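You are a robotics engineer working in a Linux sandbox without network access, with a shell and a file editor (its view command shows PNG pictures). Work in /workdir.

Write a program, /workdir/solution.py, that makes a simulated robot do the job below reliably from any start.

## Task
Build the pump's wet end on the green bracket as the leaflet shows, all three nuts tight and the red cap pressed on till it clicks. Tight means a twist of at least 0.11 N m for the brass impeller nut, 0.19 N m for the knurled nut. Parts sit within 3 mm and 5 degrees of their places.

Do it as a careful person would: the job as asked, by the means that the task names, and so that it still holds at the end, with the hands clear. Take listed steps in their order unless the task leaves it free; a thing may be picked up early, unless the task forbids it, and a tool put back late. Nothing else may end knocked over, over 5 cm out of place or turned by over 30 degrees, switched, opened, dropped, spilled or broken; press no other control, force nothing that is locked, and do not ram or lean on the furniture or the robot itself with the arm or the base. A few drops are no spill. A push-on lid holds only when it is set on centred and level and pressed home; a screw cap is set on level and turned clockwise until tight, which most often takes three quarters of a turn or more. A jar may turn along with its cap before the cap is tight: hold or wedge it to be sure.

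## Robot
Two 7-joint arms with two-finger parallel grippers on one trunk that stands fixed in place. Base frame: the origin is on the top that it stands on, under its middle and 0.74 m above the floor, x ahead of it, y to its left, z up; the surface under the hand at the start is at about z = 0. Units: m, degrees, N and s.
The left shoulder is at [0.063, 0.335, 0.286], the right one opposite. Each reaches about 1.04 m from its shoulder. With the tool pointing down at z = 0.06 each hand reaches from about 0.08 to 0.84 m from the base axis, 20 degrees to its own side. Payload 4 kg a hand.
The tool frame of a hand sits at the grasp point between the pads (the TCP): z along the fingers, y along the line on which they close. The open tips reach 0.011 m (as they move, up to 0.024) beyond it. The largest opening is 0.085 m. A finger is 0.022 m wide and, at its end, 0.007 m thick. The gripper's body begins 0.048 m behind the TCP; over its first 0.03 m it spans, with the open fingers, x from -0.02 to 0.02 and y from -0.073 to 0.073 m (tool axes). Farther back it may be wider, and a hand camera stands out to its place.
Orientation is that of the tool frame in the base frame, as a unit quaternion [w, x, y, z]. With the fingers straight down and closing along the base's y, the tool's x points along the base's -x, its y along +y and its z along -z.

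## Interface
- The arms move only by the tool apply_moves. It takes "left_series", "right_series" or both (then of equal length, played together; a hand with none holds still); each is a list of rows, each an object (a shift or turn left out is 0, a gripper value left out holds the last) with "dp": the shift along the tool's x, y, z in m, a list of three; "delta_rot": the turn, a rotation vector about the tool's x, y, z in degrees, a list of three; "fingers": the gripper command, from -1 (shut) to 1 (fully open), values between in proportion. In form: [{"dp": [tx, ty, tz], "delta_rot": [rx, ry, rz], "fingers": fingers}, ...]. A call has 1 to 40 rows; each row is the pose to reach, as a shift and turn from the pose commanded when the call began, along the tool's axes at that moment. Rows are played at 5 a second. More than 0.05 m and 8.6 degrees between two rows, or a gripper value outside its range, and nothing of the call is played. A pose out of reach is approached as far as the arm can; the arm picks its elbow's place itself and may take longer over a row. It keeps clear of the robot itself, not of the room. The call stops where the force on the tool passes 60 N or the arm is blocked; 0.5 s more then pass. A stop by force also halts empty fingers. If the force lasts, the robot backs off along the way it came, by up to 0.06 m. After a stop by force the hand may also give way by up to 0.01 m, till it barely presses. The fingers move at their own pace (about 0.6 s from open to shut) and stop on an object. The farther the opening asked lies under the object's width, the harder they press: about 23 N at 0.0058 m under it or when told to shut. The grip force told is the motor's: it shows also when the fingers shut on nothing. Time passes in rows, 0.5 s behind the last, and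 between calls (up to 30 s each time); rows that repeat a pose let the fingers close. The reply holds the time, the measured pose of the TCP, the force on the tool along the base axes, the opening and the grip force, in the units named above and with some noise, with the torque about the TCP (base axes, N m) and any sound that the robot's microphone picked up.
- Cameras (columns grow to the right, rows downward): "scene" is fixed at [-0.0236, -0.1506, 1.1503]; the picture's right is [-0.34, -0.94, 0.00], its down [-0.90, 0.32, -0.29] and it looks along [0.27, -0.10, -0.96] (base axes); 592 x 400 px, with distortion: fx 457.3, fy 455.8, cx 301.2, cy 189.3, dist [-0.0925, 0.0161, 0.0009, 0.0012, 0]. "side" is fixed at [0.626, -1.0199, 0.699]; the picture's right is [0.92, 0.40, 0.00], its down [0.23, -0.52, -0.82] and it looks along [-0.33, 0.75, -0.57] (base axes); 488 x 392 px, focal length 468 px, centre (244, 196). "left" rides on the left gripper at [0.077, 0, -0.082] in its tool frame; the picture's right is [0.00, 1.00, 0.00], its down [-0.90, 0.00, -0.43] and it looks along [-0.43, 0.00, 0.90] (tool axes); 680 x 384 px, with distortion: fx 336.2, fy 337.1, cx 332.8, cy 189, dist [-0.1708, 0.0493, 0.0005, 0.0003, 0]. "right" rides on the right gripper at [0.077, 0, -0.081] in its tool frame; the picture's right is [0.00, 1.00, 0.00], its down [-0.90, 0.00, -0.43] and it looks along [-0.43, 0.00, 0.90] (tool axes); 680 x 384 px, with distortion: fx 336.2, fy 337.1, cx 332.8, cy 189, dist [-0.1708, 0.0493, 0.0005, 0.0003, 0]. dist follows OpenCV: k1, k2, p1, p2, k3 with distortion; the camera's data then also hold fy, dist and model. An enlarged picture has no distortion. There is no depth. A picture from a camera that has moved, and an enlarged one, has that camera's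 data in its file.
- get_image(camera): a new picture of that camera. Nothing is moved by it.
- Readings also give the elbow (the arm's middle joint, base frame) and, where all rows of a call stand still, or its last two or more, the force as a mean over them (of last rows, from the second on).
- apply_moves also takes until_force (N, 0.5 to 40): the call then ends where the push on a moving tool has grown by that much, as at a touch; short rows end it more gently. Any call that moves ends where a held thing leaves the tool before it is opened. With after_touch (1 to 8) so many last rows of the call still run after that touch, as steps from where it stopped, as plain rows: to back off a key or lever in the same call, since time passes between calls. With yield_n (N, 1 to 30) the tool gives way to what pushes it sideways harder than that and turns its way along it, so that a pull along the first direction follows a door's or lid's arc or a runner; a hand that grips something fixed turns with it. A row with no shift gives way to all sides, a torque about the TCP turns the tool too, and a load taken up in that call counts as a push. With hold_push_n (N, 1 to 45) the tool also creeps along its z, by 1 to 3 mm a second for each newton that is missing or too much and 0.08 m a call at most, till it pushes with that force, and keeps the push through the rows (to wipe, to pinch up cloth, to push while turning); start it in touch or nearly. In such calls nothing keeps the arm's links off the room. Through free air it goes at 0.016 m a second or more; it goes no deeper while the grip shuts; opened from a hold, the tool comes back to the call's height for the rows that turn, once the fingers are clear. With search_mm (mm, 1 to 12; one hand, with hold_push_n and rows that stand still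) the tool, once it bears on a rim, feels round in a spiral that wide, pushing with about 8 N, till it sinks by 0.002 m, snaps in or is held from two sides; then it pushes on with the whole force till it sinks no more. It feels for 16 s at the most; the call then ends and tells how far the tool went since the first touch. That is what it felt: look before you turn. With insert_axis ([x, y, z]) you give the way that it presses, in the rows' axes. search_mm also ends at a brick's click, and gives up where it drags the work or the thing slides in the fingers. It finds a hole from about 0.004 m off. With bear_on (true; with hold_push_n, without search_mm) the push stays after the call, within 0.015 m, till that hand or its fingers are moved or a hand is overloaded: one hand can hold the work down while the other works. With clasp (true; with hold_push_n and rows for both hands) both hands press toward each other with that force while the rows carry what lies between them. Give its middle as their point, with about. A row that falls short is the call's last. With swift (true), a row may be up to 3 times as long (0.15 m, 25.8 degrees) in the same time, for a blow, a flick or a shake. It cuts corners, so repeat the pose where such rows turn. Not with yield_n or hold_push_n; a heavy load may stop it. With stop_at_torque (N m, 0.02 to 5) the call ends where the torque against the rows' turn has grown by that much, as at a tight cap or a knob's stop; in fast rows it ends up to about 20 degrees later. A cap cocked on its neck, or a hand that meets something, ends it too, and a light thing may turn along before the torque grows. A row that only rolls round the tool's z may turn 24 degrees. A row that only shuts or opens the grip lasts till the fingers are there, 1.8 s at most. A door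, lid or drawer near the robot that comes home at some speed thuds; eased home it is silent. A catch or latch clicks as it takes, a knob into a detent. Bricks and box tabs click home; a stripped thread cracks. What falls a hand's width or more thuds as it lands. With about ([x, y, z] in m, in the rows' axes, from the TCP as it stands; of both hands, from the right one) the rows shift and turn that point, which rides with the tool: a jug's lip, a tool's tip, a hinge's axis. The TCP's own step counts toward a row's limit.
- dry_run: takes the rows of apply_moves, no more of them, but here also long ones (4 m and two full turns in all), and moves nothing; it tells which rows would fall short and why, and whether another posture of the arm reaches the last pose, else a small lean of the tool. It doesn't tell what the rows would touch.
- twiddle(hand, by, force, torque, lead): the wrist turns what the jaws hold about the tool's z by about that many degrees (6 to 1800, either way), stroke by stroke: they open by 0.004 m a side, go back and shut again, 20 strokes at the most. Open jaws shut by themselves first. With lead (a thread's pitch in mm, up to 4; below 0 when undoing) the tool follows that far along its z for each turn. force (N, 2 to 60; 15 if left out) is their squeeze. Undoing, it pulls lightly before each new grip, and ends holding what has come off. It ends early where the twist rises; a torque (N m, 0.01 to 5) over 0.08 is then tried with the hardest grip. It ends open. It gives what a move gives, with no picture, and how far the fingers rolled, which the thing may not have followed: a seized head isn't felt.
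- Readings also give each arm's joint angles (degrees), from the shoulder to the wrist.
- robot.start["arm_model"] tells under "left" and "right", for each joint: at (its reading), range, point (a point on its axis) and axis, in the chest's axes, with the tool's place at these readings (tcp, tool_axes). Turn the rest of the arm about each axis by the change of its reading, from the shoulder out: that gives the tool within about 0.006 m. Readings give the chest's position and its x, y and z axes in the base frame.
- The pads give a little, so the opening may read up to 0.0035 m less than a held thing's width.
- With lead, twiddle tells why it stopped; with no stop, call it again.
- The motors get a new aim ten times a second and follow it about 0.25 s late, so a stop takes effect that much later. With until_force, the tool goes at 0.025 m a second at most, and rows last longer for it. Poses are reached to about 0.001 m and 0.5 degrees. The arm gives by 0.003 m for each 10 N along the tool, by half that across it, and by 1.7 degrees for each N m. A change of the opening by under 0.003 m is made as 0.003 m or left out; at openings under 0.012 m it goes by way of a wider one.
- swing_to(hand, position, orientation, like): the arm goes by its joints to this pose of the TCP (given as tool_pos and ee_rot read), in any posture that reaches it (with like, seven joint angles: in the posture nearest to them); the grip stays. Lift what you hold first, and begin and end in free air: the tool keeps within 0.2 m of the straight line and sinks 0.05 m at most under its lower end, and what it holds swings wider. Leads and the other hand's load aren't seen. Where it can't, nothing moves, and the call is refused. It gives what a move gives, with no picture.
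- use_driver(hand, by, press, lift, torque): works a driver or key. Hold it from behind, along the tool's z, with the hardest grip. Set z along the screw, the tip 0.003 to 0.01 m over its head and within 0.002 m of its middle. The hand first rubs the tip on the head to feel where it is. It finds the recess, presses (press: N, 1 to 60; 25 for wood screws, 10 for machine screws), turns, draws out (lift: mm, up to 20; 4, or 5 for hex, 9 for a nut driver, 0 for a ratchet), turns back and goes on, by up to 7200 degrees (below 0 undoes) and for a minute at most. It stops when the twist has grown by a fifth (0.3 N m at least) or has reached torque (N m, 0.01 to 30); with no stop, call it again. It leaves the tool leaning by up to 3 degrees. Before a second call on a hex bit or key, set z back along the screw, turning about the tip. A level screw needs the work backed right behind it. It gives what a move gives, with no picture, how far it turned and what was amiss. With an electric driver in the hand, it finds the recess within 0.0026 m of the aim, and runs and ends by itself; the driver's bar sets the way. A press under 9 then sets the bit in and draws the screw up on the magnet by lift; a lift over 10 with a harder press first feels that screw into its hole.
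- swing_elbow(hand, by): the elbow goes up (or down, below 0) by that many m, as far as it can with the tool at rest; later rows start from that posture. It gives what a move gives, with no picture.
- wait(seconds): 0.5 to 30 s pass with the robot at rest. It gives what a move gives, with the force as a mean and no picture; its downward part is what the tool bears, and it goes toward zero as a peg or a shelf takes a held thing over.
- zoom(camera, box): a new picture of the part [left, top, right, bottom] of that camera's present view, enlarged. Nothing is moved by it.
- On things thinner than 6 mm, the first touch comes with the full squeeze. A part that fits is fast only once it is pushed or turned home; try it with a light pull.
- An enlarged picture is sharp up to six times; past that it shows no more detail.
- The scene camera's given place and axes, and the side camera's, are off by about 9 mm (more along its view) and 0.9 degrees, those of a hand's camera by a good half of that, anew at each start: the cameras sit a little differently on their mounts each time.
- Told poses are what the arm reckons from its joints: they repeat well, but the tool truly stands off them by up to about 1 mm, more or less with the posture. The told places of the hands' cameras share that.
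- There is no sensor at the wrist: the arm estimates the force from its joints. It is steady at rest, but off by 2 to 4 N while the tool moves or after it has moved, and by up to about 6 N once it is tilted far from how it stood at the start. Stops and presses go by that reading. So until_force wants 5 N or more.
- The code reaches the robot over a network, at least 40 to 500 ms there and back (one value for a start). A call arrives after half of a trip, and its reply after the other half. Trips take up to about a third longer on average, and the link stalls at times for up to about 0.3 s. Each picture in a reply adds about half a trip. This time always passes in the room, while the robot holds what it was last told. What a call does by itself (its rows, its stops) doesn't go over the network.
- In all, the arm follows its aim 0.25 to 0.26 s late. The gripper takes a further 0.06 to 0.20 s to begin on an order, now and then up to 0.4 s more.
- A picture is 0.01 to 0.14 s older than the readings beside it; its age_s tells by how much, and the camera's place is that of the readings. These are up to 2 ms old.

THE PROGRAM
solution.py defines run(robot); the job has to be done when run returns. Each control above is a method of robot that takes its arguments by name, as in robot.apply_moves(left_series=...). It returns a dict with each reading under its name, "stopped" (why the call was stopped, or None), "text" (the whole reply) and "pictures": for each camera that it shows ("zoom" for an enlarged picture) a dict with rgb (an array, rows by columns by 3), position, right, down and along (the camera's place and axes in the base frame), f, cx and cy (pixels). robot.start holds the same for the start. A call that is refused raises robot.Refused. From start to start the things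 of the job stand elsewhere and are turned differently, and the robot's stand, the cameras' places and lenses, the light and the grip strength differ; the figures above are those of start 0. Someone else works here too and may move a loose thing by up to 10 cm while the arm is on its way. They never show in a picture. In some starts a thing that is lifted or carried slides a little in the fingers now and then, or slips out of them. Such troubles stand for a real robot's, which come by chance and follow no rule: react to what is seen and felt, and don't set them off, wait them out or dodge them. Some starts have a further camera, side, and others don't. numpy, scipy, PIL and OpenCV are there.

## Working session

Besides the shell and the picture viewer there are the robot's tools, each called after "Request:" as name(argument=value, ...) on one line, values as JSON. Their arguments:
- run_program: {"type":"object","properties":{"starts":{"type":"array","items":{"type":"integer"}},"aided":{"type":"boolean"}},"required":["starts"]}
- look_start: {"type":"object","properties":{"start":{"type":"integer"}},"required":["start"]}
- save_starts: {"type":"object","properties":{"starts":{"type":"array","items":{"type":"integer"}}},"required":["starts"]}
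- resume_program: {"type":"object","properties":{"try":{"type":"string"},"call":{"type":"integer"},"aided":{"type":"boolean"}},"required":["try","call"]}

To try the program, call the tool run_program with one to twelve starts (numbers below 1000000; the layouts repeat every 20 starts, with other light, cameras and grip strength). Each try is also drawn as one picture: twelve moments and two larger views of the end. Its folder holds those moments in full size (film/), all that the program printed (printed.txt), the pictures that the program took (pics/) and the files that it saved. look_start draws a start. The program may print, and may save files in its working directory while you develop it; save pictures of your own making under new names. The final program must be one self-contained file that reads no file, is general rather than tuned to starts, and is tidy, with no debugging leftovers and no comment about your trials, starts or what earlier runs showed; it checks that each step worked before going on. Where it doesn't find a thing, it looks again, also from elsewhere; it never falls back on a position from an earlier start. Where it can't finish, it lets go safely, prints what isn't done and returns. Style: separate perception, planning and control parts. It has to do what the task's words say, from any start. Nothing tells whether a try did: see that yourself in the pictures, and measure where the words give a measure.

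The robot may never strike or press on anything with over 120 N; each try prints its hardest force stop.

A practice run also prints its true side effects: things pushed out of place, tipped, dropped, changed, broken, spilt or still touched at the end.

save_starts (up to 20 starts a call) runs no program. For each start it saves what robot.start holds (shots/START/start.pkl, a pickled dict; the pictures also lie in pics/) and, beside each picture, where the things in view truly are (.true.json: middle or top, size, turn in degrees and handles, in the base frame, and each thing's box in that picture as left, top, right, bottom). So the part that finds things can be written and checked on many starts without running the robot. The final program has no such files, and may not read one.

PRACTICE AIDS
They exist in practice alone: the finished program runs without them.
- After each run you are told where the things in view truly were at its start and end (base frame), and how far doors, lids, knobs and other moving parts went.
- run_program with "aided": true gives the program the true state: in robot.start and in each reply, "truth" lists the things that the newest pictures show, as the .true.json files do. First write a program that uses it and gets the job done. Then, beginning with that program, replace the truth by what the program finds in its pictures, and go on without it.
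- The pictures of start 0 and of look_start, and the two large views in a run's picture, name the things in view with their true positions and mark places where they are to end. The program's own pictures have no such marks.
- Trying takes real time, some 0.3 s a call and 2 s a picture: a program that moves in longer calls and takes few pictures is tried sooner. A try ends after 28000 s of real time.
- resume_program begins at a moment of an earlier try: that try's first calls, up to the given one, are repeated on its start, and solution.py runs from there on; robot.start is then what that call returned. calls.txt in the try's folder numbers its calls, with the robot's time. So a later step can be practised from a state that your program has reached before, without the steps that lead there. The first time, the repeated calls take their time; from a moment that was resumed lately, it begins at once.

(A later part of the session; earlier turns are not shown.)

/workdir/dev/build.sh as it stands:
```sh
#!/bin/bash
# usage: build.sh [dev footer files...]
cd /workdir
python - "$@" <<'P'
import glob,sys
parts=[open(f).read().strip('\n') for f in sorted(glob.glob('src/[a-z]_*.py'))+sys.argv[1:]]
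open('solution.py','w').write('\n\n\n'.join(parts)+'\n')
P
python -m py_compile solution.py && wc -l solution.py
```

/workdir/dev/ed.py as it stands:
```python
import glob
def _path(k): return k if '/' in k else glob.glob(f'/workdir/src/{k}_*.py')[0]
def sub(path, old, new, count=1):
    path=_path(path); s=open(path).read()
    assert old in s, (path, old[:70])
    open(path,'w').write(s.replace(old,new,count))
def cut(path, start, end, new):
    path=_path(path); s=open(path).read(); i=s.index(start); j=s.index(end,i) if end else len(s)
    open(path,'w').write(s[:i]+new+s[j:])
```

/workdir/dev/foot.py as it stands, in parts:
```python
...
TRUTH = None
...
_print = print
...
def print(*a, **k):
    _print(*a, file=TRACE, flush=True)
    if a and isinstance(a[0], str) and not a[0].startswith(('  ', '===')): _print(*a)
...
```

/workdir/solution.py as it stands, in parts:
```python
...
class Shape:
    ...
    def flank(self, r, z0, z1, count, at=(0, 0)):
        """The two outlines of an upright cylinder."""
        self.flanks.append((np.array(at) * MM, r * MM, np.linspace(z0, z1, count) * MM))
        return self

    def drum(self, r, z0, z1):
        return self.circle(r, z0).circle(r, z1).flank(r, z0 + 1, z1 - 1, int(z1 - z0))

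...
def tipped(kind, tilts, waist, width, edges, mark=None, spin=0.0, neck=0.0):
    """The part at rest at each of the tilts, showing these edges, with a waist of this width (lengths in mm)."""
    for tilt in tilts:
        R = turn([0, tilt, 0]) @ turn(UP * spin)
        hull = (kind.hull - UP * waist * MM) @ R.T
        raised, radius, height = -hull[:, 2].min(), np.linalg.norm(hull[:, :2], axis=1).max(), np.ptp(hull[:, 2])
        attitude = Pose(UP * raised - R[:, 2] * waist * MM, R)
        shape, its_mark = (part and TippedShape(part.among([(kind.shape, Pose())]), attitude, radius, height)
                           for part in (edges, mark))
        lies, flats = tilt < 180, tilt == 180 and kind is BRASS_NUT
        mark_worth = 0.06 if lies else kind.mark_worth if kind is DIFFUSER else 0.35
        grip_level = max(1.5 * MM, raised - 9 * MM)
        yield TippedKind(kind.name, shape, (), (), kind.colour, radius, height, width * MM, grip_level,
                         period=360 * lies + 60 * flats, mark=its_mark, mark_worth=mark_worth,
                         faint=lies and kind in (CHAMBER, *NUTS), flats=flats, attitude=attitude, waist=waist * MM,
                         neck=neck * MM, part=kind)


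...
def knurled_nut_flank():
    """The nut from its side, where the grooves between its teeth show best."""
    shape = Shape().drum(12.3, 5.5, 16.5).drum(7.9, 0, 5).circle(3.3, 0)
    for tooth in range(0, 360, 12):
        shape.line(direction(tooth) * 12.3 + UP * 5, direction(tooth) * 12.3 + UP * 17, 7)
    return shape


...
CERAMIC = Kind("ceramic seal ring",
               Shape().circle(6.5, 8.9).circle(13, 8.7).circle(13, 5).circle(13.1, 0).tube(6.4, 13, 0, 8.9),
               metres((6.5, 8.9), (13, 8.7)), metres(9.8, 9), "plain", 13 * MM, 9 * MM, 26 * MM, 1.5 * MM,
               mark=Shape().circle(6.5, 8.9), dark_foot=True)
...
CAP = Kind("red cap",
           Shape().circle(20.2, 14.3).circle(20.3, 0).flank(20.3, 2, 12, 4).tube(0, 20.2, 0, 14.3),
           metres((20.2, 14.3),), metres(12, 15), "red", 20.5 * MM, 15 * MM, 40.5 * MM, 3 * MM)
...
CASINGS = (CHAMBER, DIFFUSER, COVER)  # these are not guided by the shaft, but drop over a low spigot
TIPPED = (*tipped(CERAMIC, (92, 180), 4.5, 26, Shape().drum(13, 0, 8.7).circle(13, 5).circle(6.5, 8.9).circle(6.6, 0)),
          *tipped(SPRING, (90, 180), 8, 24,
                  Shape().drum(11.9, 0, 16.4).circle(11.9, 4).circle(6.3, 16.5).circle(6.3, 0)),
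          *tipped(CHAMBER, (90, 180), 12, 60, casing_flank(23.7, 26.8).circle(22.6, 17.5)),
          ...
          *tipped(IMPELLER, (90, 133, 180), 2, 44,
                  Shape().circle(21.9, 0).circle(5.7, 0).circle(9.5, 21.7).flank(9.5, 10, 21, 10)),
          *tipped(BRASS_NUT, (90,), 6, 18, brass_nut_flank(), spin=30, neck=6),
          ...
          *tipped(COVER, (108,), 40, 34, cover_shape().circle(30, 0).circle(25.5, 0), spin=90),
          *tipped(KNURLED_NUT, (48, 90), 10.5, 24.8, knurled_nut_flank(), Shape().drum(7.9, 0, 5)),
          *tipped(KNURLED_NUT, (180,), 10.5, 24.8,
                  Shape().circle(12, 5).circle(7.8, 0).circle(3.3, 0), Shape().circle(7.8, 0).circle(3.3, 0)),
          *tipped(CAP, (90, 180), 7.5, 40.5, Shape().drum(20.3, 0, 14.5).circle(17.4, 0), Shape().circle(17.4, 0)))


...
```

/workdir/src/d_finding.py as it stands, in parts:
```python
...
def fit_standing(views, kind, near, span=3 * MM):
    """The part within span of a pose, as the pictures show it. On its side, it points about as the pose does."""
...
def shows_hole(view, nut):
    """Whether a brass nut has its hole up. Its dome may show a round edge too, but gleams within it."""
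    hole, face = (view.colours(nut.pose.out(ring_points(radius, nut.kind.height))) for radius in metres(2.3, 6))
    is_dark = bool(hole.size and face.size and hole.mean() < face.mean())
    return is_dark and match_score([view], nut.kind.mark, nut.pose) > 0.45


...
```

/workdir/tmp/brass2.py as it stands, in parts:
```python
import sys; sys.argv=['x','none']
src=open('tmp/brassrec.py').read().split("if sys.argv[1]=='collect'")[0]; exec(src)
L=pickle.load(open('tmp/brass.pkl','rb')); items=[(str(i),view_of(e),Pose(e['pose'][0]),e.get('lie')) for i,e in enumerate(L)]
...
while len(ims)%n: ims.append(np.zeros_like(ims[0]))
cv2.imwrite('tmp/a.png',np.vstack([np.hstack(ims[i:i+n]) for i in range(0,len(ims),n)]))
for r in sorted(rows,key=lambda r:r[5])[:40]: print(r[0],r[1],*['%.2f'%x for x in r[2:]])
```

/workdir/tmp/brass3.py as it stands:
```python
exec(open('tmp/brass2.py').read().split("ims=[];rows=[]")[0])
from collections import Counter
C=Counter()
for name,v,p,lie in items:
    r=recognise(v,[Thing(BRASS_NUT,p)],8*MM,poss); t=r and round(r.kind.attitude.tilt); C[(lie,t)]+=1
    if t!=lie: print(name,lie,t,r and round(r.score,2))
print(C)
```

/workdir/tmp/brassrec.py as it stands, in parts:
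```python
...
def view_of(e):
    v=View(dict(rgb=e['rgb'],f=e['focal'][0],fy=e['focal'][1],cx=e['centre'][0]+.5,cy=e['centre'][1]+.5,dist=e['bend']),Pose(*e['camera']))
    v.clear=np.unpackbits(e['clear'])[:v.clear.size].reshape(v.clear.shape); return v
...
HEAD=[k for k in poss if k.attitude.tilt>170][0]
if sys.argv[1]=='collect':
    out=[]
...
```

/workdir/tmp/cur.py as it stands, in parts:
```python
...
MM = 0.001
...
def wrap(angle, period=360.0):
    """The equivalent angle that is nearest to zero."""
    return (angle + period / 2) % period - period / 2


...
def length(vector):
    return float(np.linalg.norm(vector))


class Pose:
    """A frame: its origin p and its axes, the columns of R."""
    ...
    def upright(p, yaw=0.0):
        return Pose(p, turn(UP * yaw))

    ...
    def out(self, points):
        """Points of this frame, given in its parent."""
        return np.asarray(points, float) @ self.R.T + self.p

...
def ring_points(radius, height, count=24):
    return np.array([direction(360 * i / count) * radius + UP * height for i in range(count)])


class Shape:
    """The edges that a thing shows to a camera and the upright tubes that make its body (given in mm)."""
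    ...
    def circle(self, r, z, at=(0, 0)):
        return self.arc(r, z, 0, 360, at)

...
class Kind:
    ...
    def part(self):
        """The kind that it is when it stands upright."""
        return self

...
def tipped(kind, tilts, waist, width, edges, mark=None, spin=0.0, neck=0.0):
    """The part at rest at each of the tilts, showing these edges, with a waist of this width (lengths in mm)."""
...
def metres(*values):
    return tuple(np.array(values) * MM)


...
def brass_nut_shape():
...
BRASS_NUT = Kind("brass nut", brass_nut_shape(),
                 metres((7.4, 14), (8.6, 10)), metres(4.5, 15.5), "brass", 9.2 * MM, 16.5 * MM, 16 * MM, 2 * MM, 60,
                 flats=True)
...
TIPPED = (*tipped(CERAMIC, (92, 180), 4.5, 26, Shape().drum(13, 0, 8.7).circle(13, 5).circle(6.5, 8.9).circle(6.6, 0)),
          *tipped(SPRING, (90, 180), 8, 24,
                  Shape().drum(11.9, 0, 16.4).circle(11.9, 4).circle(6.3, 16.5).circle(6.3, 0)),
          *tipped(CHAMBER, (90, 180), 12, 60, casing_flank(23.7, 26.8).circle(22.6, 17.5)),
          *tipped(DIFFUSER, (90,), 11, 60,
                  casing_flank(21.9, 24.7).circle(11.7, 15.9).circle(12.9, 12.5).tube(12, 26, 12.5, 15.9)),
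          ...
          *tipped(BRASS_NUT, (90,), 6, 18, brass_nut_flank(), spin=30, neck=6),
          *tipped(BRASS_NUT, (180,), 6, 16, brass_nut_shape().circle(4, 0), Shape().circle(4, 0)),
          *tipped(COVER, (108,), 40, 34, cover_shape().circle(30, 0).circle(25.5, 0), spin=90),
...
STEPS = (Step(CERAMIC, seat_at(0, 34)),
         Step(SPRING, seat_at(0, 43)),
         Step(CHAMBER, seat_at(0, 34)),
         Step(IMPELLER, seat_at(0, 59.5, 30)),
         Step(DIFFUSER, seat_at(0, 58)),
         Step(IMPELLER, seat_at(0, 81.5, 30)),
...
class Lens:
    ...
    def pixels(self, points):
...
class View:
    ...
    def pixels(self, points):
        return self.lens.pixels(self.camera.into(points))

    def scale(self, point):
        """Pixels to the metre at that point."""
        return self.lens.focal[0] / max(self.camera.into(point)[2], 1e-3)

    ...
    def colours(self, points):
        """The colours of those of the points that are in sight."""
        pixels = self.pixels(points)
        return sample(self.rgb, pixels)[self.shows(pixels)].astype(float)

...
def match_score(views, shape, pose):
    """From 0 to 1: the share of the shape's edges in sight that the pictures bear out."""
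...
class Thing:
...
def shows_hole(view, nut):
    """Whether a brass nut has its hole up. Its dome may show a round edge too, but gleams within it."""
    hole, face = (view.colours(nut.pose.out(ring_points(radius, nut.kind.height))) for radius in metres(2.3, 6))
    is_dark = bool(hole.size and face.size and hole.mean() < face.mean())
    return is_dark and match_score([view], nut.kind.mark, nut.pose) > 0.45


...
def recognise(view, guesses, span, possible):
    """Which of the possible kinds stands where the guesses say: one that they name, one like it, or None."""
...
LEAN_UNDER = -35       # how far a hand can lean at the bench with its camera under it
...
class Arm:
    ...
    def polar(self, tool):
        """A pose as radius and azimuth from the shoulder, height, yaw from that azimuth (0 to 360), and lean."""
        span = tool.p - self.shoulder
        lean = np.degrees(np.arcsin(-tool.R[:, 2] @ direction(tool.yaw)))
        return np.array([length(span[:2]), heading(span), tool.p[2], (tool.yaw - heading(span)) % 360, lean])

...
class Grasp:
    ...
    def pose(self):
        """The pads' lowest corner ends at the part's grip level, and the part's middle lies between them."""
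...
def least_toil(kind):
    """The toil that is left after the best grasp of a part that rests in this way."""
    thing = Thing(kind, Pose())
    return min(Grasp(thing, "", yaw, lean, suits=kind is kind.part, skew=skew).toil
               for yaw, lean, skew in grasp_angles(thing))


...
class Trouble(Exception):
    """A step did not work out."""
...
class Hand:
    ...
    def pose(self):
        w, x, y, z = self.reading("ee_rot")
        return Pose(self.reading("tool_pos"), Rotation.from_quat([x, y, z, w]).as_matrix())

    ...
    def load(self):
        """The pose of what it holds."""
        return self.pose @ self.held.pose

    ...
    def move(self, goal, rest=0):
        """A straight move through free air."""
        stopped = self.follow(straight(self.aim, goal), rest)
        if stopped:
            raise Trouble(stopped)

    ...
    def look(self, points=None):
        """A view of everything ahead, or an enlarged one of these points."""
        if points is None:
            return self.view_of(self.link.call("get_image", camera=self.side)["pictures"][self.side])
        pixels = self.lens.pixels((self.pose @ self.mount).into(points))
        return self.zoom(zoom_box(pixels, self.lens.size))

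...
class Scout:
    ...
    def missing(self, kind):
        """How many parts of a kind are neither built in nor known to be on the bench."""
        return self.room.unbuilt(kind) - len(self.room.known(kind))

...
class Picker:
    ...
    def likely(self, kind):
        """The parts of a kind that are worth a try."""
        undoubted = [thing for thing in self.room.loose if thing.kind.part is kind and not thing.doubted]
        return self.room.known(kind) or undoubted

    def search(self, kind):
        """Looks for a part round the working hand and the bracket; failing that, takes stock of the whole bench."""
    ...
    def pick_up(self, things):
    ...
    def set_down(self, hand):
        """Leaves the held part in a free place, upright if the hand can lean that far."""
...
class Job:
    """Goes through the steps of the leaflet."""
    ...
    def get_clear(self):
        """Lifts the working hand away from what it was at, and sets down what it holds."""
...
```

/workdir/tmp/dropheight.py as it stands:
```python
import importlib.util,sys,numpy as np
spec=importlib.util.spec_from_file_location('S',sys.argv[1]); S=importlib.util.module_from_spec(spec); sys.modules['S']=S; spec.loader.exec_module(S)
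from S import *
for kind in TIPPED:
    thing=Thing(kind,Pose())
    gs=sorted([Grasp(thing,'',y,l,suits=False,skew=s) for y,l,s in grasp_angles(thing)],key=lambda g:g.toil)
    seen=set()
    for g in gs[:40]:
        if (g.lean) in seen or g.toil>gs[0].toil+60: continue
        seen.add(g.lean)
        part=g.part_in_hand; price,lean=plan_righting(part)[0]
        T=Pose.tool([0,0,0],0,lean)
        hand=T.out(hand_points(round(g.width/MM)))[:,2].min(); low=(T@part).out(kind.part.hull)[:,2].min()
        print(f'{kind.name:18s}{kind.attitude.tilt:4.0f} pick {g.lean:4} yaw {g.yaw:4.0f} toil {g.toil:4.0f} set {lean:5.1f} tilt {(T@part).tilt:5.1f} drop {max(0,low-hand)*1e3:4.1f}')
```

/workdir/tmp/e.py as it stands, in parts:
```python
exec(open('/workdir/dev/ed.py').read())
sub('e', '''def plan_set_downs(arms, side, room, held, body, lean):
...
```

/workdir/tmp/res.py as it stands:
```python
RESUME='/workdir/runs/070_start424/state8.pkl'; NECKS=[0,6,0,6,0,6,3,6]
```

```bash
cd /workdir && cat > tmp/brass4.py <<'E'
import sys; sys.argv=['x','none']
exec(open('tmp/brassrec.py').read().split("if sys.argv[1]=='collect'")[0])
L=pickle.load(open('runs/071_start424/log.pkl','rb')); T=np.array([0.402,0.462,0.009])
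E=[e for e in L if e['tag']=='rec' and length(e['guesses'][0][1][0][:2]-T[:2])<0.02]
print(len(L),len(E)); pickle.dump(E,open('tmp/brass146.pkl','wb'))
ims=[]
for e in E[:24]:
    v=view_of(e); c=v.pixels(T); r=v.scale(T)*0.016
    im=cv2.warpAffine(v.rgb[:,:,::-1],np.array([[110/r,0,110-c[0]*110/r],[0,110/r,110-c[1]*110/r]]),(220,220))
    cv2.putText(im,f"{e.get('kind')} {e.get('lie')} {e.get('score',0):.2f}",(1,12),0,0.45,(0,255,255),1); ims.append(im)
n=6
while len(ims)%n: ims.append(np.zeros_like(ims[0]))
cv2.imwrite('tmp/a.png',np.vstack([np.hstack(ims[i:i+n]) for i in range(0,len(ims),n)]))
E
python tmp/brass4.py; grep -a "recognise" runs/071_start424/trace.txt | grep -a "\[40[0-9].0, 4[56][0-9].0\]" | cut -c1-170 | awk 'NR<=14'; grep -a "recognise" runs/071_start424/trace.txt | tail -4 | cut -c1-200; sed -n 168,175p runs/071_start424/trace.txt | cut -c1-230; grep -ah "true-est" runs/0[3-7]*/trace.txt | grep -a "recognise.*brass" | grep -a -o "tilt [0-9]*$" | sort | uniq -c | sort -rn | head -20
```

```text
351 14
  recognise [('brass', 0.74), ('brass', 0.72)] [404.0, 466.0] -> None  | true-est [-2.0, -4.3, 0.7] tilt 146
  recognise [('brass', 0.52), ('brass', 0.5)] [402.0, 457.0] -> None  | true-est [-0.1, 5.3, 0.7] tilt 146
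  recognise [('brass', 0.57), ('brass', 0.32)] [402.0, 459.0] -> None  | true-est [0.2, 3.3, 0.7] tilt 146
  recognise [('brass', 0.47)] [400.0, 455.0] -> None  | true-est [1.6, 6.9, 0.7] tilt 146
  recognise [('brass', 0.68), ('brass', 0.42)] [402.0, 464.0] -> None  | true-est [0.5, -1.8, 0.7] tilt 146
  recognise [('brass', 0.51), ('brass', 0.48)] [400.0, 465.0] -> brass nut90 [399.8, 464.8, -0.0] yaw=-92.2 tilt=0.0 s=0.31  | true-est [2.2, -2.8, 1.0] tilt 146
  recognise [('brass', 0.51), ('brass', 0.3)] [405.0, 462.0] -> None  | true-est [-2.7, 0.2, 0.7] tilt 146
  recognise [('brass', 0.61)] [405.0, 463.0] -> None  | true-est [-2.7, -0.8, 0.7] tilt 146
  recognise [('brass', 0.73)] [402.0, 463.0] -> None  | true-est [-0.2, -1.1, 0.7] tilt 146
  recognise [('brass', 0.61)] [405.0, 463.0] -> None  | true-est [-2.9, -0.6, 0.7] tilt 146
  recognise [('brass', 0.74)] [403.0, 464.0] -> None  | true-est [-0.5, -1.7, 0.7] tilt 146
  recognise [('brass', 0.59)] [404.0, 463.0] -> None  | true-est [-2.1, -1.1, 0.7] tilt 146
  recognise [('brass', 0.73)] [402.0, 464.0] -> None  | true-est [0.0, -1.8, 0.7] tilt 146
  recognise [('brass', 0.6)] [405.0, 463.0] -> None  | true-est [-2.6, -0.8, 0.7] tilt 146
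  recognise [('brass', 0.43)] [145.0, 885.0] -> None  | true-est [257.1, -423.1, 1.1] tilt 146
  recognise [('brass', 0.26)] [143.0, 891.0] -> brass nut90 [144.6, 885.5, -0.1] yaw=179.8 tilt=0.0 s=0.42  | true-est [257.4, -423.5, 1.1] tilt 146
  recognise [('brass', 0.18)] [-80.0, 896.0] -> None  | true-est [481.9, -433.9, 0.7] tilt 146
  recognise [('brass', 0.42)] [145.0, 885.0] -> None  | true-est [257.4, -423.5, 1.1] tilt 146
  #468 t=682.1 apply l n=2  p=[370.6, 383.1, 25.9] yaw=-171.5 F=[0.2, -0.7, 1.5] w=15.8 q=[-38, 40, -38, 130, -122, -28, 124] 
  #469 t=683.2 apply l n=2  p=[370.4, 383.8, 81.5] yaw=-171.5 F=[-0.9, 0.2, 1.2] w=15.8 q=[-47, 34, -51, 128, -135, -38, 135] 
  #470 t=683.8 apply l n=8  p=[370.5, 383.4, 81.1] yaw=-171.5 F=[0.6, -0.3, -1.0] w=0.0 q=[-47, 34, -50, 129, -133, -36, 133] {'stopped': 'stopped in row 1 (left hand): the held thing left the tool; the commanded pose is now the m
  #471 t=685.2 apply l n=2  p=[370.8, 383.4, 81.1] yaw=-171.5 F=[0.4, -0.1, -1.0] w=30.0 q=[-46, 34, -50, 129, -133, -36, 133] 
  #472 t=687.1 apply l n=6  p=[370.2, 382.8, 199.9] yaw=-171.5 F=[0.4, 0.0, 0.1] w=30.0 q=[-68, 25, -76, 119, -151, -57, 148] 
  #473 t=689.7 apply l n=9  p=[400.4, 161.1, 420.3] yaw=152.3 F=[1.0, 0.7, -0.1] w=85.1 q=[-24, 29, -88, 74, -150, -103, 151] 
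  #474 t=702.9 swing l n=0  p=[400.1, 160.7, 419.7] yaw=152.0 F=[-0.1, -0.1, 0.0] w=85.1 q=[25, 9, -1, 76, 0, 95, 2] 
  #476 t=706.5 apply l n=14  p=[337.3, 490.3, 300.0] yaw=175.1 F=[0.1, 0.7, 3.9] w=85.1 q=[-7, -9, 31, 118, -9, 57, 48] 
    444 tilt 146
    266 tilt 0
     48 tilt 25
     43 tilt 180
      8 tilt 90
      6 tilt 21
      1 tilt 16
```

View /workdir/tmp/a.png

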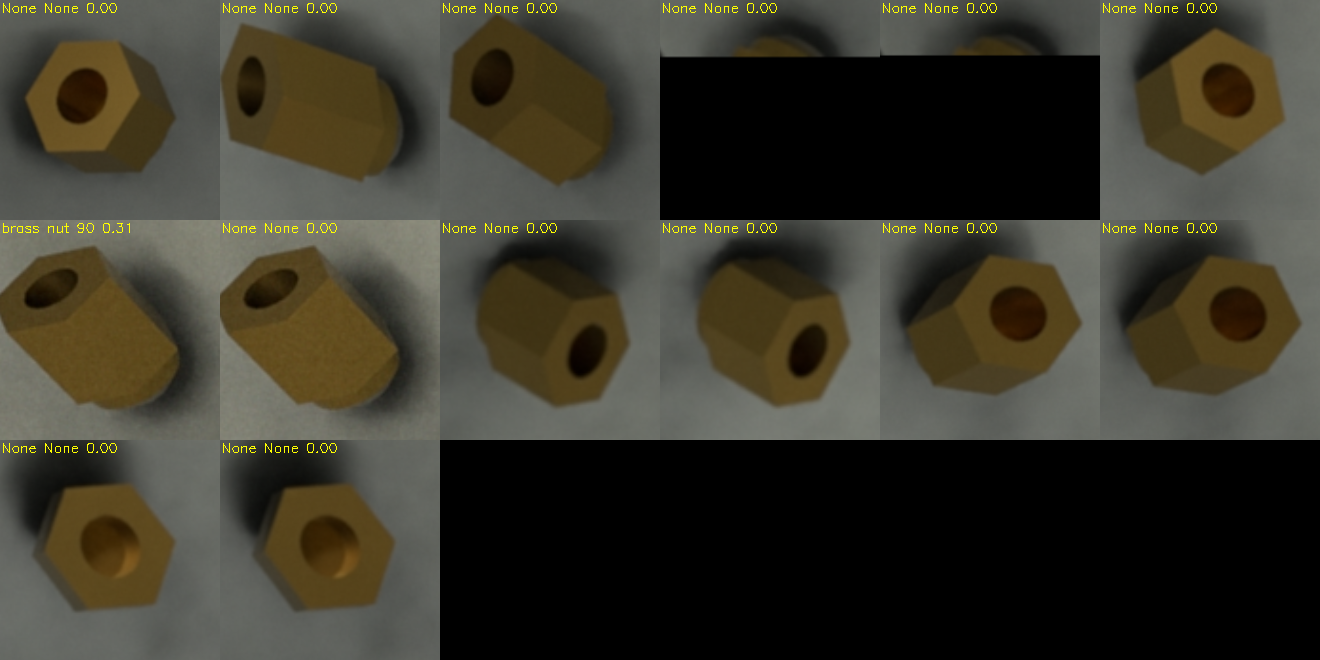

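```bash
cd /workdir && cat > tmp/brass5.py <<'E'
import sys; sys.argv=['x','none']
exec(open('tmp/brassrec.py').read().split("if sys.argv[1]=='collect'")[0])
E=pickle.load(open('tmp/brass146.pkl','rb')); T=np.array([0.402,0.462,0.0])
for spin in (0,15,30):
  for tilt in (146,):
    K=next(tipped(BRASS_NUT,(tilt,),6,16,brass_nut_shape().circle(4,0),Shape().circle(4,0),spin=spin)); out=[]
    for e in E:
        v=view_of(e); f=max((fit_standing([v],K,Pose.upright(T,by),8*MM) for by in range(0,360,90)),key=lambda f:f.score)
        out.append(f'{f.score:.2f}/{wrap(f.pose.yaw):.0f}/{f.pose.p[2]*1e3:.1f}/{int(shows_hole.__name__ and match_score([v],K.mark,f.pose)*100)}')
    print(spin,tilt,K.height,' '.join(out))
E
python tmp/brass5.py; grep -al "recognise.*brass.*tilt 2[15]$" runs/0[3-7]*/trace.txt
```

```text
0 146 0.020218096729220085 0.50/-107/-0.0/92 0.35/-115/0.1/87 0.39/-113/0.1/90 0.27/113/0.0/0 0.24/123/0.0/0 0.51/-107/-0.1/90 0.41/-117/0.1/89 0.42/-117/0.1/88 0.43/-100/0.0/42 0.44/-98/0.1/38 0.48/-102/0.0/75 0.47/-102/0.0/75 0.60/-99/-0.0/64 0.59/-99/-0.0/62
15 146 0.019924664572806033 0.47/-140/0.1/88 0.29/-130/0.1/38 0.36/-136/-0.0/65 0.25/-105/0.0/0 0.24/-63/0.0/0 0.49/-138/0.1/83 0.44/-132/0.1/46 0.45/-132/0.1/49 0.41/-127/-0.1/89 0.42/-127/-0.0/90 0.44/-143/0.0/62 0.43/-141/0.0/61 0.47/-144/0.2/58 0.46/-143/0.2/57
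30 146 0.020218096729220085 0.65/-123/0.1/94 0.55/-124/0.0/85 0.57/-125/-0.0/89 0.25/89/-0.0/0 0.24/-85/0.0/0 0.72/-125/0.0/93 0.60/-124/0.1/87 0.61/-124/0.1/86 0.56/-124/-0.0/90 0.58/-124/-0.0/92 0.61/-123/0.0/91 0.60/-124/0.0/91 0.57/-128/0.0/62 0.55/-128/0.1/62
runs/039_start90/trace.txt
runs/039_start99/trace.txt
```

```bash
cd /workdir && python - <<'E'
exec(open('/workdir/dev/ed.py').read())
sub('b','''          *tipped(BRASS_NUT, (180,), 6, 16,''','''          *tipped(BRASS_NUT, (146,), 6, 18, brass_nut_shape().circle(4, 0), Shape().circle(4, 0), spin=30),
          *tipped(BRASS_NUT, (180,), 6, 16,''')
sub('d','''    hole, face = (view.colours(nut.pose.out(ring_points(radius, nut.kind.height))) for radius in metres(2.3, 6))
''','''    hole, face = (view.colours((nut.pose @ nut.kind.attitude).out(ring_points(radius, 0))) for radius in metres(2.3, 6))
''')
E
dev/build.sh && cp solution.py tmp/cur.py && awk 'length>120' solution.py; cat > tmp/brass6.py <<'E'
exec(open('tmp/brass3.py').read())
for e in pickle.load(open('tmp/brass146.pkl','rb')):
    r=recognise(view_of(e),[Thing(BRASS_NUT,Pose(*e['guesses'][0][1]))],12*MM,poss); print(r and (round(r.kind.attitude.tilt),round(r.score,2),round(wrap(r.pose.yaw))),end=' ')
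E
python tmp/brass6.py | grep -v " 0 180 "; python tmp/dropheight.py solution.py | grep "brass nut *146" | head -3
cat > tmp/right.py <<'E'
# dev only: lay the brass nut on its side and stand it up again, many times, with several necks
LYING = next(k for k in TIPPED if k.part is BRASS_NUT and k.attitude.tilt < 100)
_plan_righting, _suits = plan_righting, suits_fitting
def toppling(part):
    upright = np.degrees(np.arctan2(part.R[0, 2], -part.R[2, 2])); out = []
    for tilt in (90, -90):
        wanted = wrap(upright + tilt); lean = float(np.clip(wanted, LEAN_UNDER, 46)); out.append((2 * abs(wanted - lean), lean))
    return sorted(out)[:1]
def truth_tilt(job):
    job.crew.active.look()
    T = TRUTH['things'] if isinstance(TRUTH, dict) else TRUTH
    return [(t.get('tilt'), t['centre']) for t in T if 'brass' in t['name']]
def experiment(self, step):
    global plan_righting, suits_fitting
    P = self.picker; t0 = time.time(); necks = list(NECKS); troubles = 0
    while necks and time.time() - t0 < BUDGET and troubles < 14:
        object.__setattr__(LYING, 'neck', necks[0] * MM)
        try:
            if self.scout.missing(BRASS_NUT) > 0: P.search(BRASS_NUT)
            self.room.upset.add(BRASS_NUT)
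            things = P.likely(BRASS_NUT); upright = things and things[0].kind is BRASS_NUT
            plan_righting, suits_fitting = (toppling, lambda *a: False) if upright else (_plan_righting, _suits)
            least_toil.cache_clear()
            grasp = P.pick_up(things); hand = self.crew.active
            was = round(grasp.thing.kind.attitude.tilt); w = hand.width
            P.set_down(hand); hand.move(hand.aim, rest=2)
            _print('neck', necks[0], 'was', was, 'lean', grasp.lean, 'skew', round(grasp.skew), 'w', round(w * 1e3, 1), 'set', round(hand.arm.polar(hand.aim)[4]), '->', truth_tilt(self), round(time.time() - t0))
            if was == 90: necks.pop(0)
        except Trouble as t:
            _print('  trouble', t); troubles += 1; self.get_clear()
    raise Trouble('end')
Job.do = lambda self, step: None if STEPS.index(step) < 8 else experiment(self, step)
E
echo "RESUME='/workdir/runs/070_start424/state8.pkl'; NECKS=[6,6,0,0,6,6,0,6,6]; BUDGET=400" > tmp/res.py; dev/build.sh dev/dbg.py tmp/res.py dev/foot.py tmp/right.py
```

```text
2604 solution.py
Counter({(0, 0): 142, (0, 180): 17, (90, 90): 6})
(146, 0.65, -123) (146, 0.55, -124) (146, 0.57, -125) None None (146, 0.72, -125) (146, 0.6, -124) None (146, 0.56, -124) (146, 0.58, -124) (146, 0.61, -129) (146, 0.6, -124) (146, 0.57, -128) (146, 0.53, -129) 
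brass nut          146 pick  -12 yaw  180 toil  206 set  44.0 tilt  90.0 drop  7.5
brass nut          146 pick  -20 yaw  180 toil  210 set  36.0 tilt  90.0 drop  6.5
brass nut          146 pick  -28 yaw  180 toil  214 set  28.0 tilt  90.0 drop  5.1
2787 solution.py
```

Request:
resume_program(try="070_start424", call=288, aided=true)

```text
start 424: the program ran to its end; ended at 1085 s after 413 calls; force stops 0; side effects: none; picture: runs/072_start424/film.png
truly, at the start (base frame, m): ceramic seal ring middle [0.392, 0.352, 0.005], turned 25.0 degrees; spring seal middle [0.324, 0.45, 0.008], turned 96.0 degrees; steel seal chamber middle [0.451, 0.277, 0.014], turned 22.0 degrees; impeller middle [0.473, 0.083, 0.011], turned -172.0 degrees; impeller middle [0.438, 0.532, 0.011], turned -170.0 degrees; impeller middle [0.199, 0.384, 0.011], turned 50.0 degrees; diffuser ring middle [0.456, -0.203, 0.013], turned 32.0 degrees; diffuser ring middle [0.118, -0.062, 0.013], turned -129.0 degrees; inlet cover middle [0.332, 0.029, 0.027], turned 171.0 degrees; brass impeller nut middle [0.212, 0.057, 0.008], turned 63.0 degrees; knurled nut middle [0.45, 0.167, 0.009], turned 14.0 degrees; knurled nut middle [0.256, -0.195, 0.009], turned -138.0 degrees; red dust cap middle [0.201, 0.297, 0.008], turned -97.0 degrees; leaflet middle [0.624, 0.274, 0.133], turned -89.0 degrees
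truly, at the end (base frame, m): steel seal chamber middle [0.321, 0.201, 0.048], turned 112.0 degrees; impeller middle [0.32, 0.2, 0.115], turned -29.0 degrees; diffuser ring middle [0.32, 0.2, 0.071], turned -45.0 degrees; diffuser ring middle [0.321, 0.2, 0.093], turned -161.0 degrees; inlet cover middle [0.332, 0.029, 0.027], turned 171.0 degrees; brass impeller nut middle [0.448, -0.062, 0.008], turned -31.0 degrees; knurled nut middle [0.45, 0.167, 0.009], turned 14.0 degrees; knurled nut middle [0.256, -0.195, 0.009], turned -138.0 degrees; red dust cap middle [0.201, 0.297, 0.008], turned -97.0 degrees; leaflet middle [0.624, 0.274, 0.133], turned -89.0 degrees
neck 6 was 0 lean -30 skew 0 w 15.8 set 46 -> [(90, [0.22, -0.054, 0.008])] 19
  trouble it is no longer as it was
neck 6 was 90 lean 35 skew 0 w 18.5 set -35 -> [(0, [0.37, 0.382, 0.008])] 51
  trouble the brass nut left the fingers
neck 6 was 90 lean -35 skew 0 w 18.5 set 46 -> [(0, [0.45, -0.058, 0.008])] 90
neck 0 was 0 lean -30 skew 0 w 15.8 set 46 -> [(90, [0.441, -0.058, 0.008])] 106
neck 0 was 90 lean -35 skew 0 w 18.5 set 46 -> [(90, [0.438, -0.059, 0.008])] 133
  trouble it is no longer as it was
neck 0 was 90 lean -35 skew 0 w 18.5 set 46 -> [(90, [0.438, -0.062, 0.008])] 162
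  trouble it is no longer as it was
neck 6 was 90 lean -35 skew 0 w 18.5 set 46 -> [(0, [0.449, -0.059, 0.008])] 189
neck 6 was 0 lean -30 skew 0 w 15.8 set 46 -> [(90, [0.413, -0.077, 0.008])] 206
  trouble it is no longer as it was
neck 6 was 90 lean -35 skew 0 w 18.5 set 46 -> [(0, [0.451, -0.059, 0.008])] 246
neck 0 was 0 lean -30 skew 0 w 15.8 set 46 -> [(90, [0.445, -0.064, 0.008])] 264
neck 0 was 90 lean 46 skew 0 w 18.5 set -35 -> [(90, [0.383, 0.389, 0.008])] 281
  trouble it is no longer as it was
neck 6 was 90 lean -28 skew 0 w 18.5 set 46 -> [(0, [0.448, -0.06, 0.008])] 299
neck 6 was 0 lean -30 skew 0 w 15.8 set 46 -> [(180, [0.428, -0.063, 0.008])] 315
  trouble it is no longer as it was
  trouble the brass nut left the fingers
neck 6 was 90 lean -35 skew 0 w 18.5 set 46 -> [(0, [0.448, -0.062, 0.008])] 375
Stopping: end.
Not done: brass nut, inlet cover, knurled nut, knurled nut, red cap.
real 378 cpu 109
```

```bash
cd /workdir && python - <<'E'
exec(open('/workdir/dev/ed.py').read())
sub('b','''                         neck=neck * MM, part=kind)''','''                         neck=neck * MM * (abs(tilt - 90) < 5), part=kind)''')
sub('b','''TIPPED = (*tipped(CERAMIC, (92, 180), 4.5, 26, Shape().drum(13, 0, 8.7).circle(13, 5).circle(6.5, 8.9).circle(6.6, 0)),
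''','''TIPPED = (*tipped(CERAMIC, (92, 180), 4.5, 26,
                  Shape().drum(13, 0, 8.7).circle(13, 5).circle(6.5, 8.9).circle(6.6, 0), neck=5),
''')
sub('b','''.circle(6.3, 16.5).circle(6.3, 0)),''','''.circle(6.3, 16.5).circle(6.3, 0), neck=4),''')
sub('b','''.circle(9.5, 21.7).flank(9.5, 10, 21, 10)),''','''.circle(9.5, 21.7).flank(9.5, 10, 21, 10), neck=5),''')
sub('b','''knurled_nut_flank(), Shape().drum(7.9, 0, 5)),''','''knurled_nut_flank(), Shape().drum(7.9, 0, 5), neck=3),''')
sub('b','''          *tipped(CAP, (90, 180), 7.5, 40.5, Shape().drum(20.3, 0, 14.5).circle(17.4, 0), Shape().circle(17.4, 0)))''',
'''          *tipped(CAP, (90, 180), 7.5, 40.5,
                  Shape().drum(20.3, 0, 14.5).circle(17.4, 0), Shape().circle(17.4, 0), neck=3))''')
E
dev/build.sh && awk 'length>120' solution.py; python tmp/dropheight.py solution.py | grep " 9[02] pick  -35"
python - <<'E'
s=open('/workdir/tmp/right.py').read()
s=s.replace("LYING = next(k for k in TIPPED if k.part is BRASS_NUT and k.attitude.tilt < 100)\n","")
s=s.replace("        object.__setattr__(LYING, 'neck', necks[0] * MM)\n","        K = globals()[necks[0]]\n").replace('BRASS_NUT','K')
s=s.replace("def truth_tilt(job):","def truth_tilt(job, K):").replace("'brass' in t['name']","K.name.split()[0] in t['name'] and 'brass' not in t['name']").replace("truth_tilt(self)","truth_tilt(self, K)")
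s=s.replace("things = P.likely(K); upright","things = sorted(P.likely(K), key=lambda t: t.kind is K)[:1]; upright").replace("if was == 90:","if 40 < was < 100:")
s=s.replace("None if STEPS.index(step) < 8 else experiment(self, step)","experiment(self, step)").replace("troubles < 14","troubles < 22")
open('/workdir/tmp/right2.py','w').write(s)
E
echo "RESUME='/workdir/runs/070_start424/state0.pkl'; NECKS=['KNURLED_NUT','SPRING','CERAMIC','CAP','IMPELLER','KNURLED_NUT','SPRING']; BUDGET=400" > tmp/res.py; dev/build.sh dev/dbg.py tmp/res.py dev/foot.py tmp/right2.py
```

```text
2606 solution.py
ceramic seal ring   92 pick  -35 yaw  180 toil  122 set  46.0 tilt  11.0 drop  3.8
spring seal         90 pick  -35 yaw  180 toil  114 set  46.0 tilt   9.0 drop  2.0
seal chamber        90 pick  -35 yaw  180 toil  114 set  46.0 tilt   9.0 drop  0.0
diffuser ring       90 pick  -35 yaw  180 toil  114 set  46.0 tilt   9.0 drop  0.1
impeller            90 pick  -35 yaw  180 toil  114 set  46.0 tilt   9.0 drop  5.3
brass nut           90 pick  -35 yaw  180 toil  114 set  46.0 tilt   9.0 drop  2.2
knurled nut         90 pick  -35 yaw  180 toil  114 set  46.0 tilt   9.0 drop  1.1
red cap             90 pick  -35 yaw  180 toil  114 set  46.0 tilt   9.0 drop  2.2
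2788 solution.py
```

Request:
resume_program(try="070_start424", call=45, aided=true)

```text
start 424: the program ran to its end; ended at 870 s after 425 calls; force stops 0; side effects: none; picture: runs/073_start424/film.png
truly, at the start (base frame, m): ceramic seal ring middle [0.392, 0.352, 0.005], turned 25.0 degrees; spring seal middle [0.324, 0.45, 0.008], turned 96.0 degrees; steel seal chamber middle [0.451, 0.277, 0.014], turned 22.0 degrees; impeller middle [0.473, 0.083, 0.011], turned -172.0 degrees; impeller middle [0.438, 0.532, 0.011], turned -170.0 degrees; impeller middle [0.199, 0.384, 0.011], turned 50.0 degrees; diffuser ring middle [0.456, -0.203, 0.013], turned 32.0 degrees; diffuser ring middle [0.118, -0.062, 0.013], turned -129.0 degrees; inlet cover middle [0.332, 0.029, 0.027], turned 171.0 degrees; brass impeller nut middle [0.212, 0.057, 0.008], turned 63.0 degrees; knurled nut middle [0.45, 0.167, 0.009], turned 14.0 degrees; knurled nut middle [0.256, -0.195, 0.009], turned -138.0 degrees; red dust cap middle [0.201, 0.297, 0.008], turned -97.0 degrees; leaflet middle [0.624, 0.274, 0.133], turned -89.0 degrees
truly, at the end (base frame, m): ceramic seal ring middle [0.334, 0.461, 0.005], turned -108.0 degrees; spring seal middle [0.45, -0.056, 0.008], turned -84.0 degrees; steel seal chamber middle [0.451, 0.277, 0.014], turned 22.0 degrees; impeller middle [0.567, -0.058, 0.011], turned -22.0 degrees; impeller middle [0.438, 0.532, 0.011], turned -170.0 degrees; impeller middle [0.199, 0.384, 0.011], turned 50.0 degrees; diffuser ring middle [0.456, -0.203, 0.013], turned 32.0 degrees; diffuser ring middle [0.118, -0.062, 0.013], turned -129.0 degrees; inlet cover middle [0.332, 0.029, 0.027], turned 171.0 degrees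; brass impeller nut middle [0.212, 0.057, 0.008], turned 63.0 degrees; knurled nut middle [0.139, 0.142, 0.009], turned 85.0 degrees; knurled nut middle [0.45, 0.14, 0.009], turned -151.0 degrees; red dust cap middle [0.327, -0.103, 0.008], turned -69.0 degrees; leaflet middle [0.624, 0.274, 0.133], turned -89.0 degrees
neck KNURLED_NUT was 0 lean -30 skew 0 w 24.1 set 46 -> [(90, [0.345, -0.095, 0.012]), (0, [0.256, -0.195, 0.009])] 16
neck KNURLED_NUT was 90 lean -35 skew 0 w 24.8 set 46 -> [(0, [0.139, 0.142, 0.009]), (0, [0.256, -0.195, 0.009])] 46
neck SPRING was 0 lean 40 skew 0 w 23.8 set -35 -> [(90, [0.007, 0.176, 0.012])] 68
neck SPRING was 90 lean -35 skew 0 w 23.1 set 46 -> [(0, [0.45, -0.056, 0.008])] 91
neck CERAMIC was 0 lean -30 skew 0 w 25.7 set 46 -> [(93, [0.219, -0.087, 0.013])] 121
neck CERAMIC was 92 lean 46 skew 0 w 26.1 set -35 -> [(0, [0.334, 0.461, 0.005])] 149
neck CAP was 0 lean -30 skew 0 w 40.3 set 46 -> [(180, [0.365, -0.071, 0.008])] 167
  trouble it is no longer as it was
neck CAP was 180 lean -35 skew 0 w 40.3 set 46 -> [(180, [0.259, -0.099, 0.008])] 197
  trouble it is no longer as it was
neck CAP was 180 lean -35 skew 0 w 40.3 set 46 -> [(90, [0.334, 0.66, 0.021])] 229
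neck CAP was 90 lean -28 skew 0 w 40.3 set 46 -> [(0, [0.327, -0.103, 0.008])] 245
neck IMPELLER was 0 lean -30 skew 0 w 17.5 set 46 -> [(180, [0.533, -0.028, 0.011]), (0, [0.438, 0.532, 0.011]), (0, [0.199, 0.384, 0.011])] 269
  trouble it is no longer as it was
neck IMPELLER was 180 lean 46 skew 0 w 41.9 set -35 -> [(133, [0.451, 0.2, 0.014]), (0, [0.438, 0.532, 0.011]), (0, [0.199, 0.384, 0.011])] 314
  trouble it is no longer as it was
neck IMPELLER was 133 lean 0 skew 0 w 43.6 set 43 -> [(90, [0.455, 0.194, 0.021]), (0, [0.438, 0.532, 0.011]), (0, [0.199, 0.384, 0.011])] 349
neck IMPELLER was 90 lean -35 skew 0 w 41.9 set 46 -> [(0, [0.567, -0.058, 0.011]), (0, [0.438, 0.532, 0.011]), (0, [0.199, 0.384, 0.011])] 368
neck KNURLED_NUT was 0 lean -30 skew 0 w 24.8 set 46 -> [(0, [0.139, 0.142, 0.009]), (90, [0.229, -0.135, 0.012])] 387
neck KNURLED_NUT was 90 lean 46 skew 0 w 24.8 set -35 -> [(0, [0.139, 0.142, 0.009]), (0, [0.45, 0.14, 0.009])] 408
Stopping: end.
Not done: ceramic seal ring, spring seal, seal chamber, impeller, diffuser ring, impeller, diffuser ring, impeller, brass nut, inlet cover, knurled nut, knurled nut, red cap.
real 411 cpu 127
```

```bash
cd /workdir && dev/build.sh && cp solution.py tmp/solution_final4.py && rm -rf tmp/src_v15 && cp -r src tmp/src_v15 && awk 'length>120' solution.py | wc -l; grep -c "pickle\|truth\|DROPS\|NECKS\|open(" solution.py; diff tmp/solution_final3.py solution.py
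```

```text
2606 solution.py
0
0
239a240
>     neck: float = 0.0    # how far along x it is taken, so that its foot stands out of the fingers to be set down
274,275c275,276
< def tipped(kind, tilts, waist, width, edges, mark=None, spin=0.0):
<     """The part at rest at each of the tilts, showing these edges. It is taken at a waist of this width (both in mm)."""
---
> def tipped(kind, tilts, waist, width, edges, mark=None, spin=0.0, neck=0.0):
>     """The part at rest at each of the tilts, showing these edges, with a waist of this width (lengths in mm)."""
283c284
<         lies = tilt < 180
---
>         lies, flats = tilt < 180, tilt == 180 and kind is BRASS_NUT
287,288c288,290
<                          period=360 * lies, mark=its_mark, mark_worth=mark_worth,
<                          faint=lies and kind in (CHAMBER, *NUTS), attitude=attitude, waist=waist * MM, part=kind)
---
>                          period=360 * lies + 60 * flats, mark=its_mark, mark_worth=mark_worth,
>                          faint=lies and kind in (CHAMBER, *NUTS), flats=flats, attitude=attitude, waist=waist * MM,
>                          neck=neck * MM * (abs(tilt - 90) < 5), part=kind)
317c319,320
<     shape = Shape().hexagon(16, 12).hexagon(16, 0).circle(7.4, 14).tube(0, 8, 0, 12).tube(0, 7.4, 12, 14)
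---
>     shape = Shape().hexagon(16, 12).hexagon(16, 0).circle(7.4, 14)
>     shape.tube(0, 8, 0, 12).tube(0, 7.4, 12, 14).tube(0, 3.5, 14, 16.5)
404c407,408
< TIPPED = (*tipped(CERAMIC, (92, 180), 4.5, 26, Shape().drum(13, 0, 8.7).circle(13, 5).circle(6.5, 8.9).circle(6.6, 0)),
---
> TIPPED = (*tipped(CERAMIC, (92, 180), 4.5, 26,
>                   Shape().drum(13, 0, 8.7).circle(13, 5).circle(6.5, 8.9).circle(6.6, 0), neck=5),
406c410
<                   Shape().drum(11.9, 0, 16.4).circle(11.9, 4).circle(6.3, 16.5).circle(6.3, 0)),
---
>                   Shape().drum(11.9, 0, 16.4).circle(11.9, 4).circle(6.3, 16.5).circle(6.3, 0), neck=4),
413,414c417,420
<                   Shape().circle(21.9, 0).circle(5.7, 0).circle(9.5, 21.7).flank(9.5, 10, 21, 10)),
<           *tipped(BRASS_NUT, (90,), 6, 18, brass_nut_flank(), spin=30),
---
>                   Shape().circle(21.9, 0).circle(5.7, 0).circle(9.5, 21.7).flank(9.5, 10, 21, 10), neck=5),
>           *tipped(BRASS_NUT, (90,), 6, 18, brass_nut_flank(), spin=30, neck=6),
>           *tipped(BRASS_NUT, (146,), 6, 18, brass_nut_shape().circle(4, 0), Shape().circle(4, 0), spin=30),
>           *tipped(BRASS_NUT, (180,), 6, 16, brass_nut_shape().circle(4, 0), Shape().circle(4, 0)),
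416c422
<           *tipped(KNURLED_NUT, (48, 90), 10.5, 24.8, knurled_nut_flank(), Shape().drum(7.9, 0, 5)),
---
>           *tipped(KNURLED_NUT, (48, 90), 10.5, 24.8, knurled_nut_flank(), Shape().drum(7.9, 0, 5), neck=3),
419c425,426
<           *tipped(CAP, (90, 180), 7.5, 40.5, Shape().drum(20.3, 0, 14.5).circle(17.4, 0), Shape().circle(17.4, 0)))
---
>           *tipped(CAP, (90, 180), 7.5, 40.5,
>                   Shape().drum(20.3, 0, 14.5).circle(17.4, 0), Shape().circle(17.4, 0), neck=3))
850a858,864
> def shows_hole(view, nut):
>     """Whether a brass nut has its hole up. Its dome may show a round edge too, but gleams within it."""
>     hole, face = (view.colours((nut.pose @ nut.kind.attitude).out(ring_points(radius, 0))) for radius in metres(2.3, 6))
>     is_dark = bool(hole.size and face.size and hole.mean() < face.mean())
>     return is_dark and match_score([view], nut.kind.mark, nut.pose) > 0.45
> 
> 
855a870,871
>     if kind.mark and kind.part is BRASS_NUT:
>         return shows_hole(view, thing)
1426c1442,1443
<         corner = self.thing.pose.p - direction(self.yaw) * low_side * inward + UP * kind.grip_level
---
>         middle = self.thing.pose.out([0 if self.is_rough else kind.neck, 0, 0])
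>         corner = middle - direction(self.yaw) * low_side * inward + UP * kind.grip_level
2486,2487c2503,2504
< ATTEMPTS = 30  # at one step
< REPEATS = 7    # of one and the same trouble at one step
---
> ATTEMPTS = 40  # at one step
> REPEATS = 10   # of one and the same trouble at one step
```

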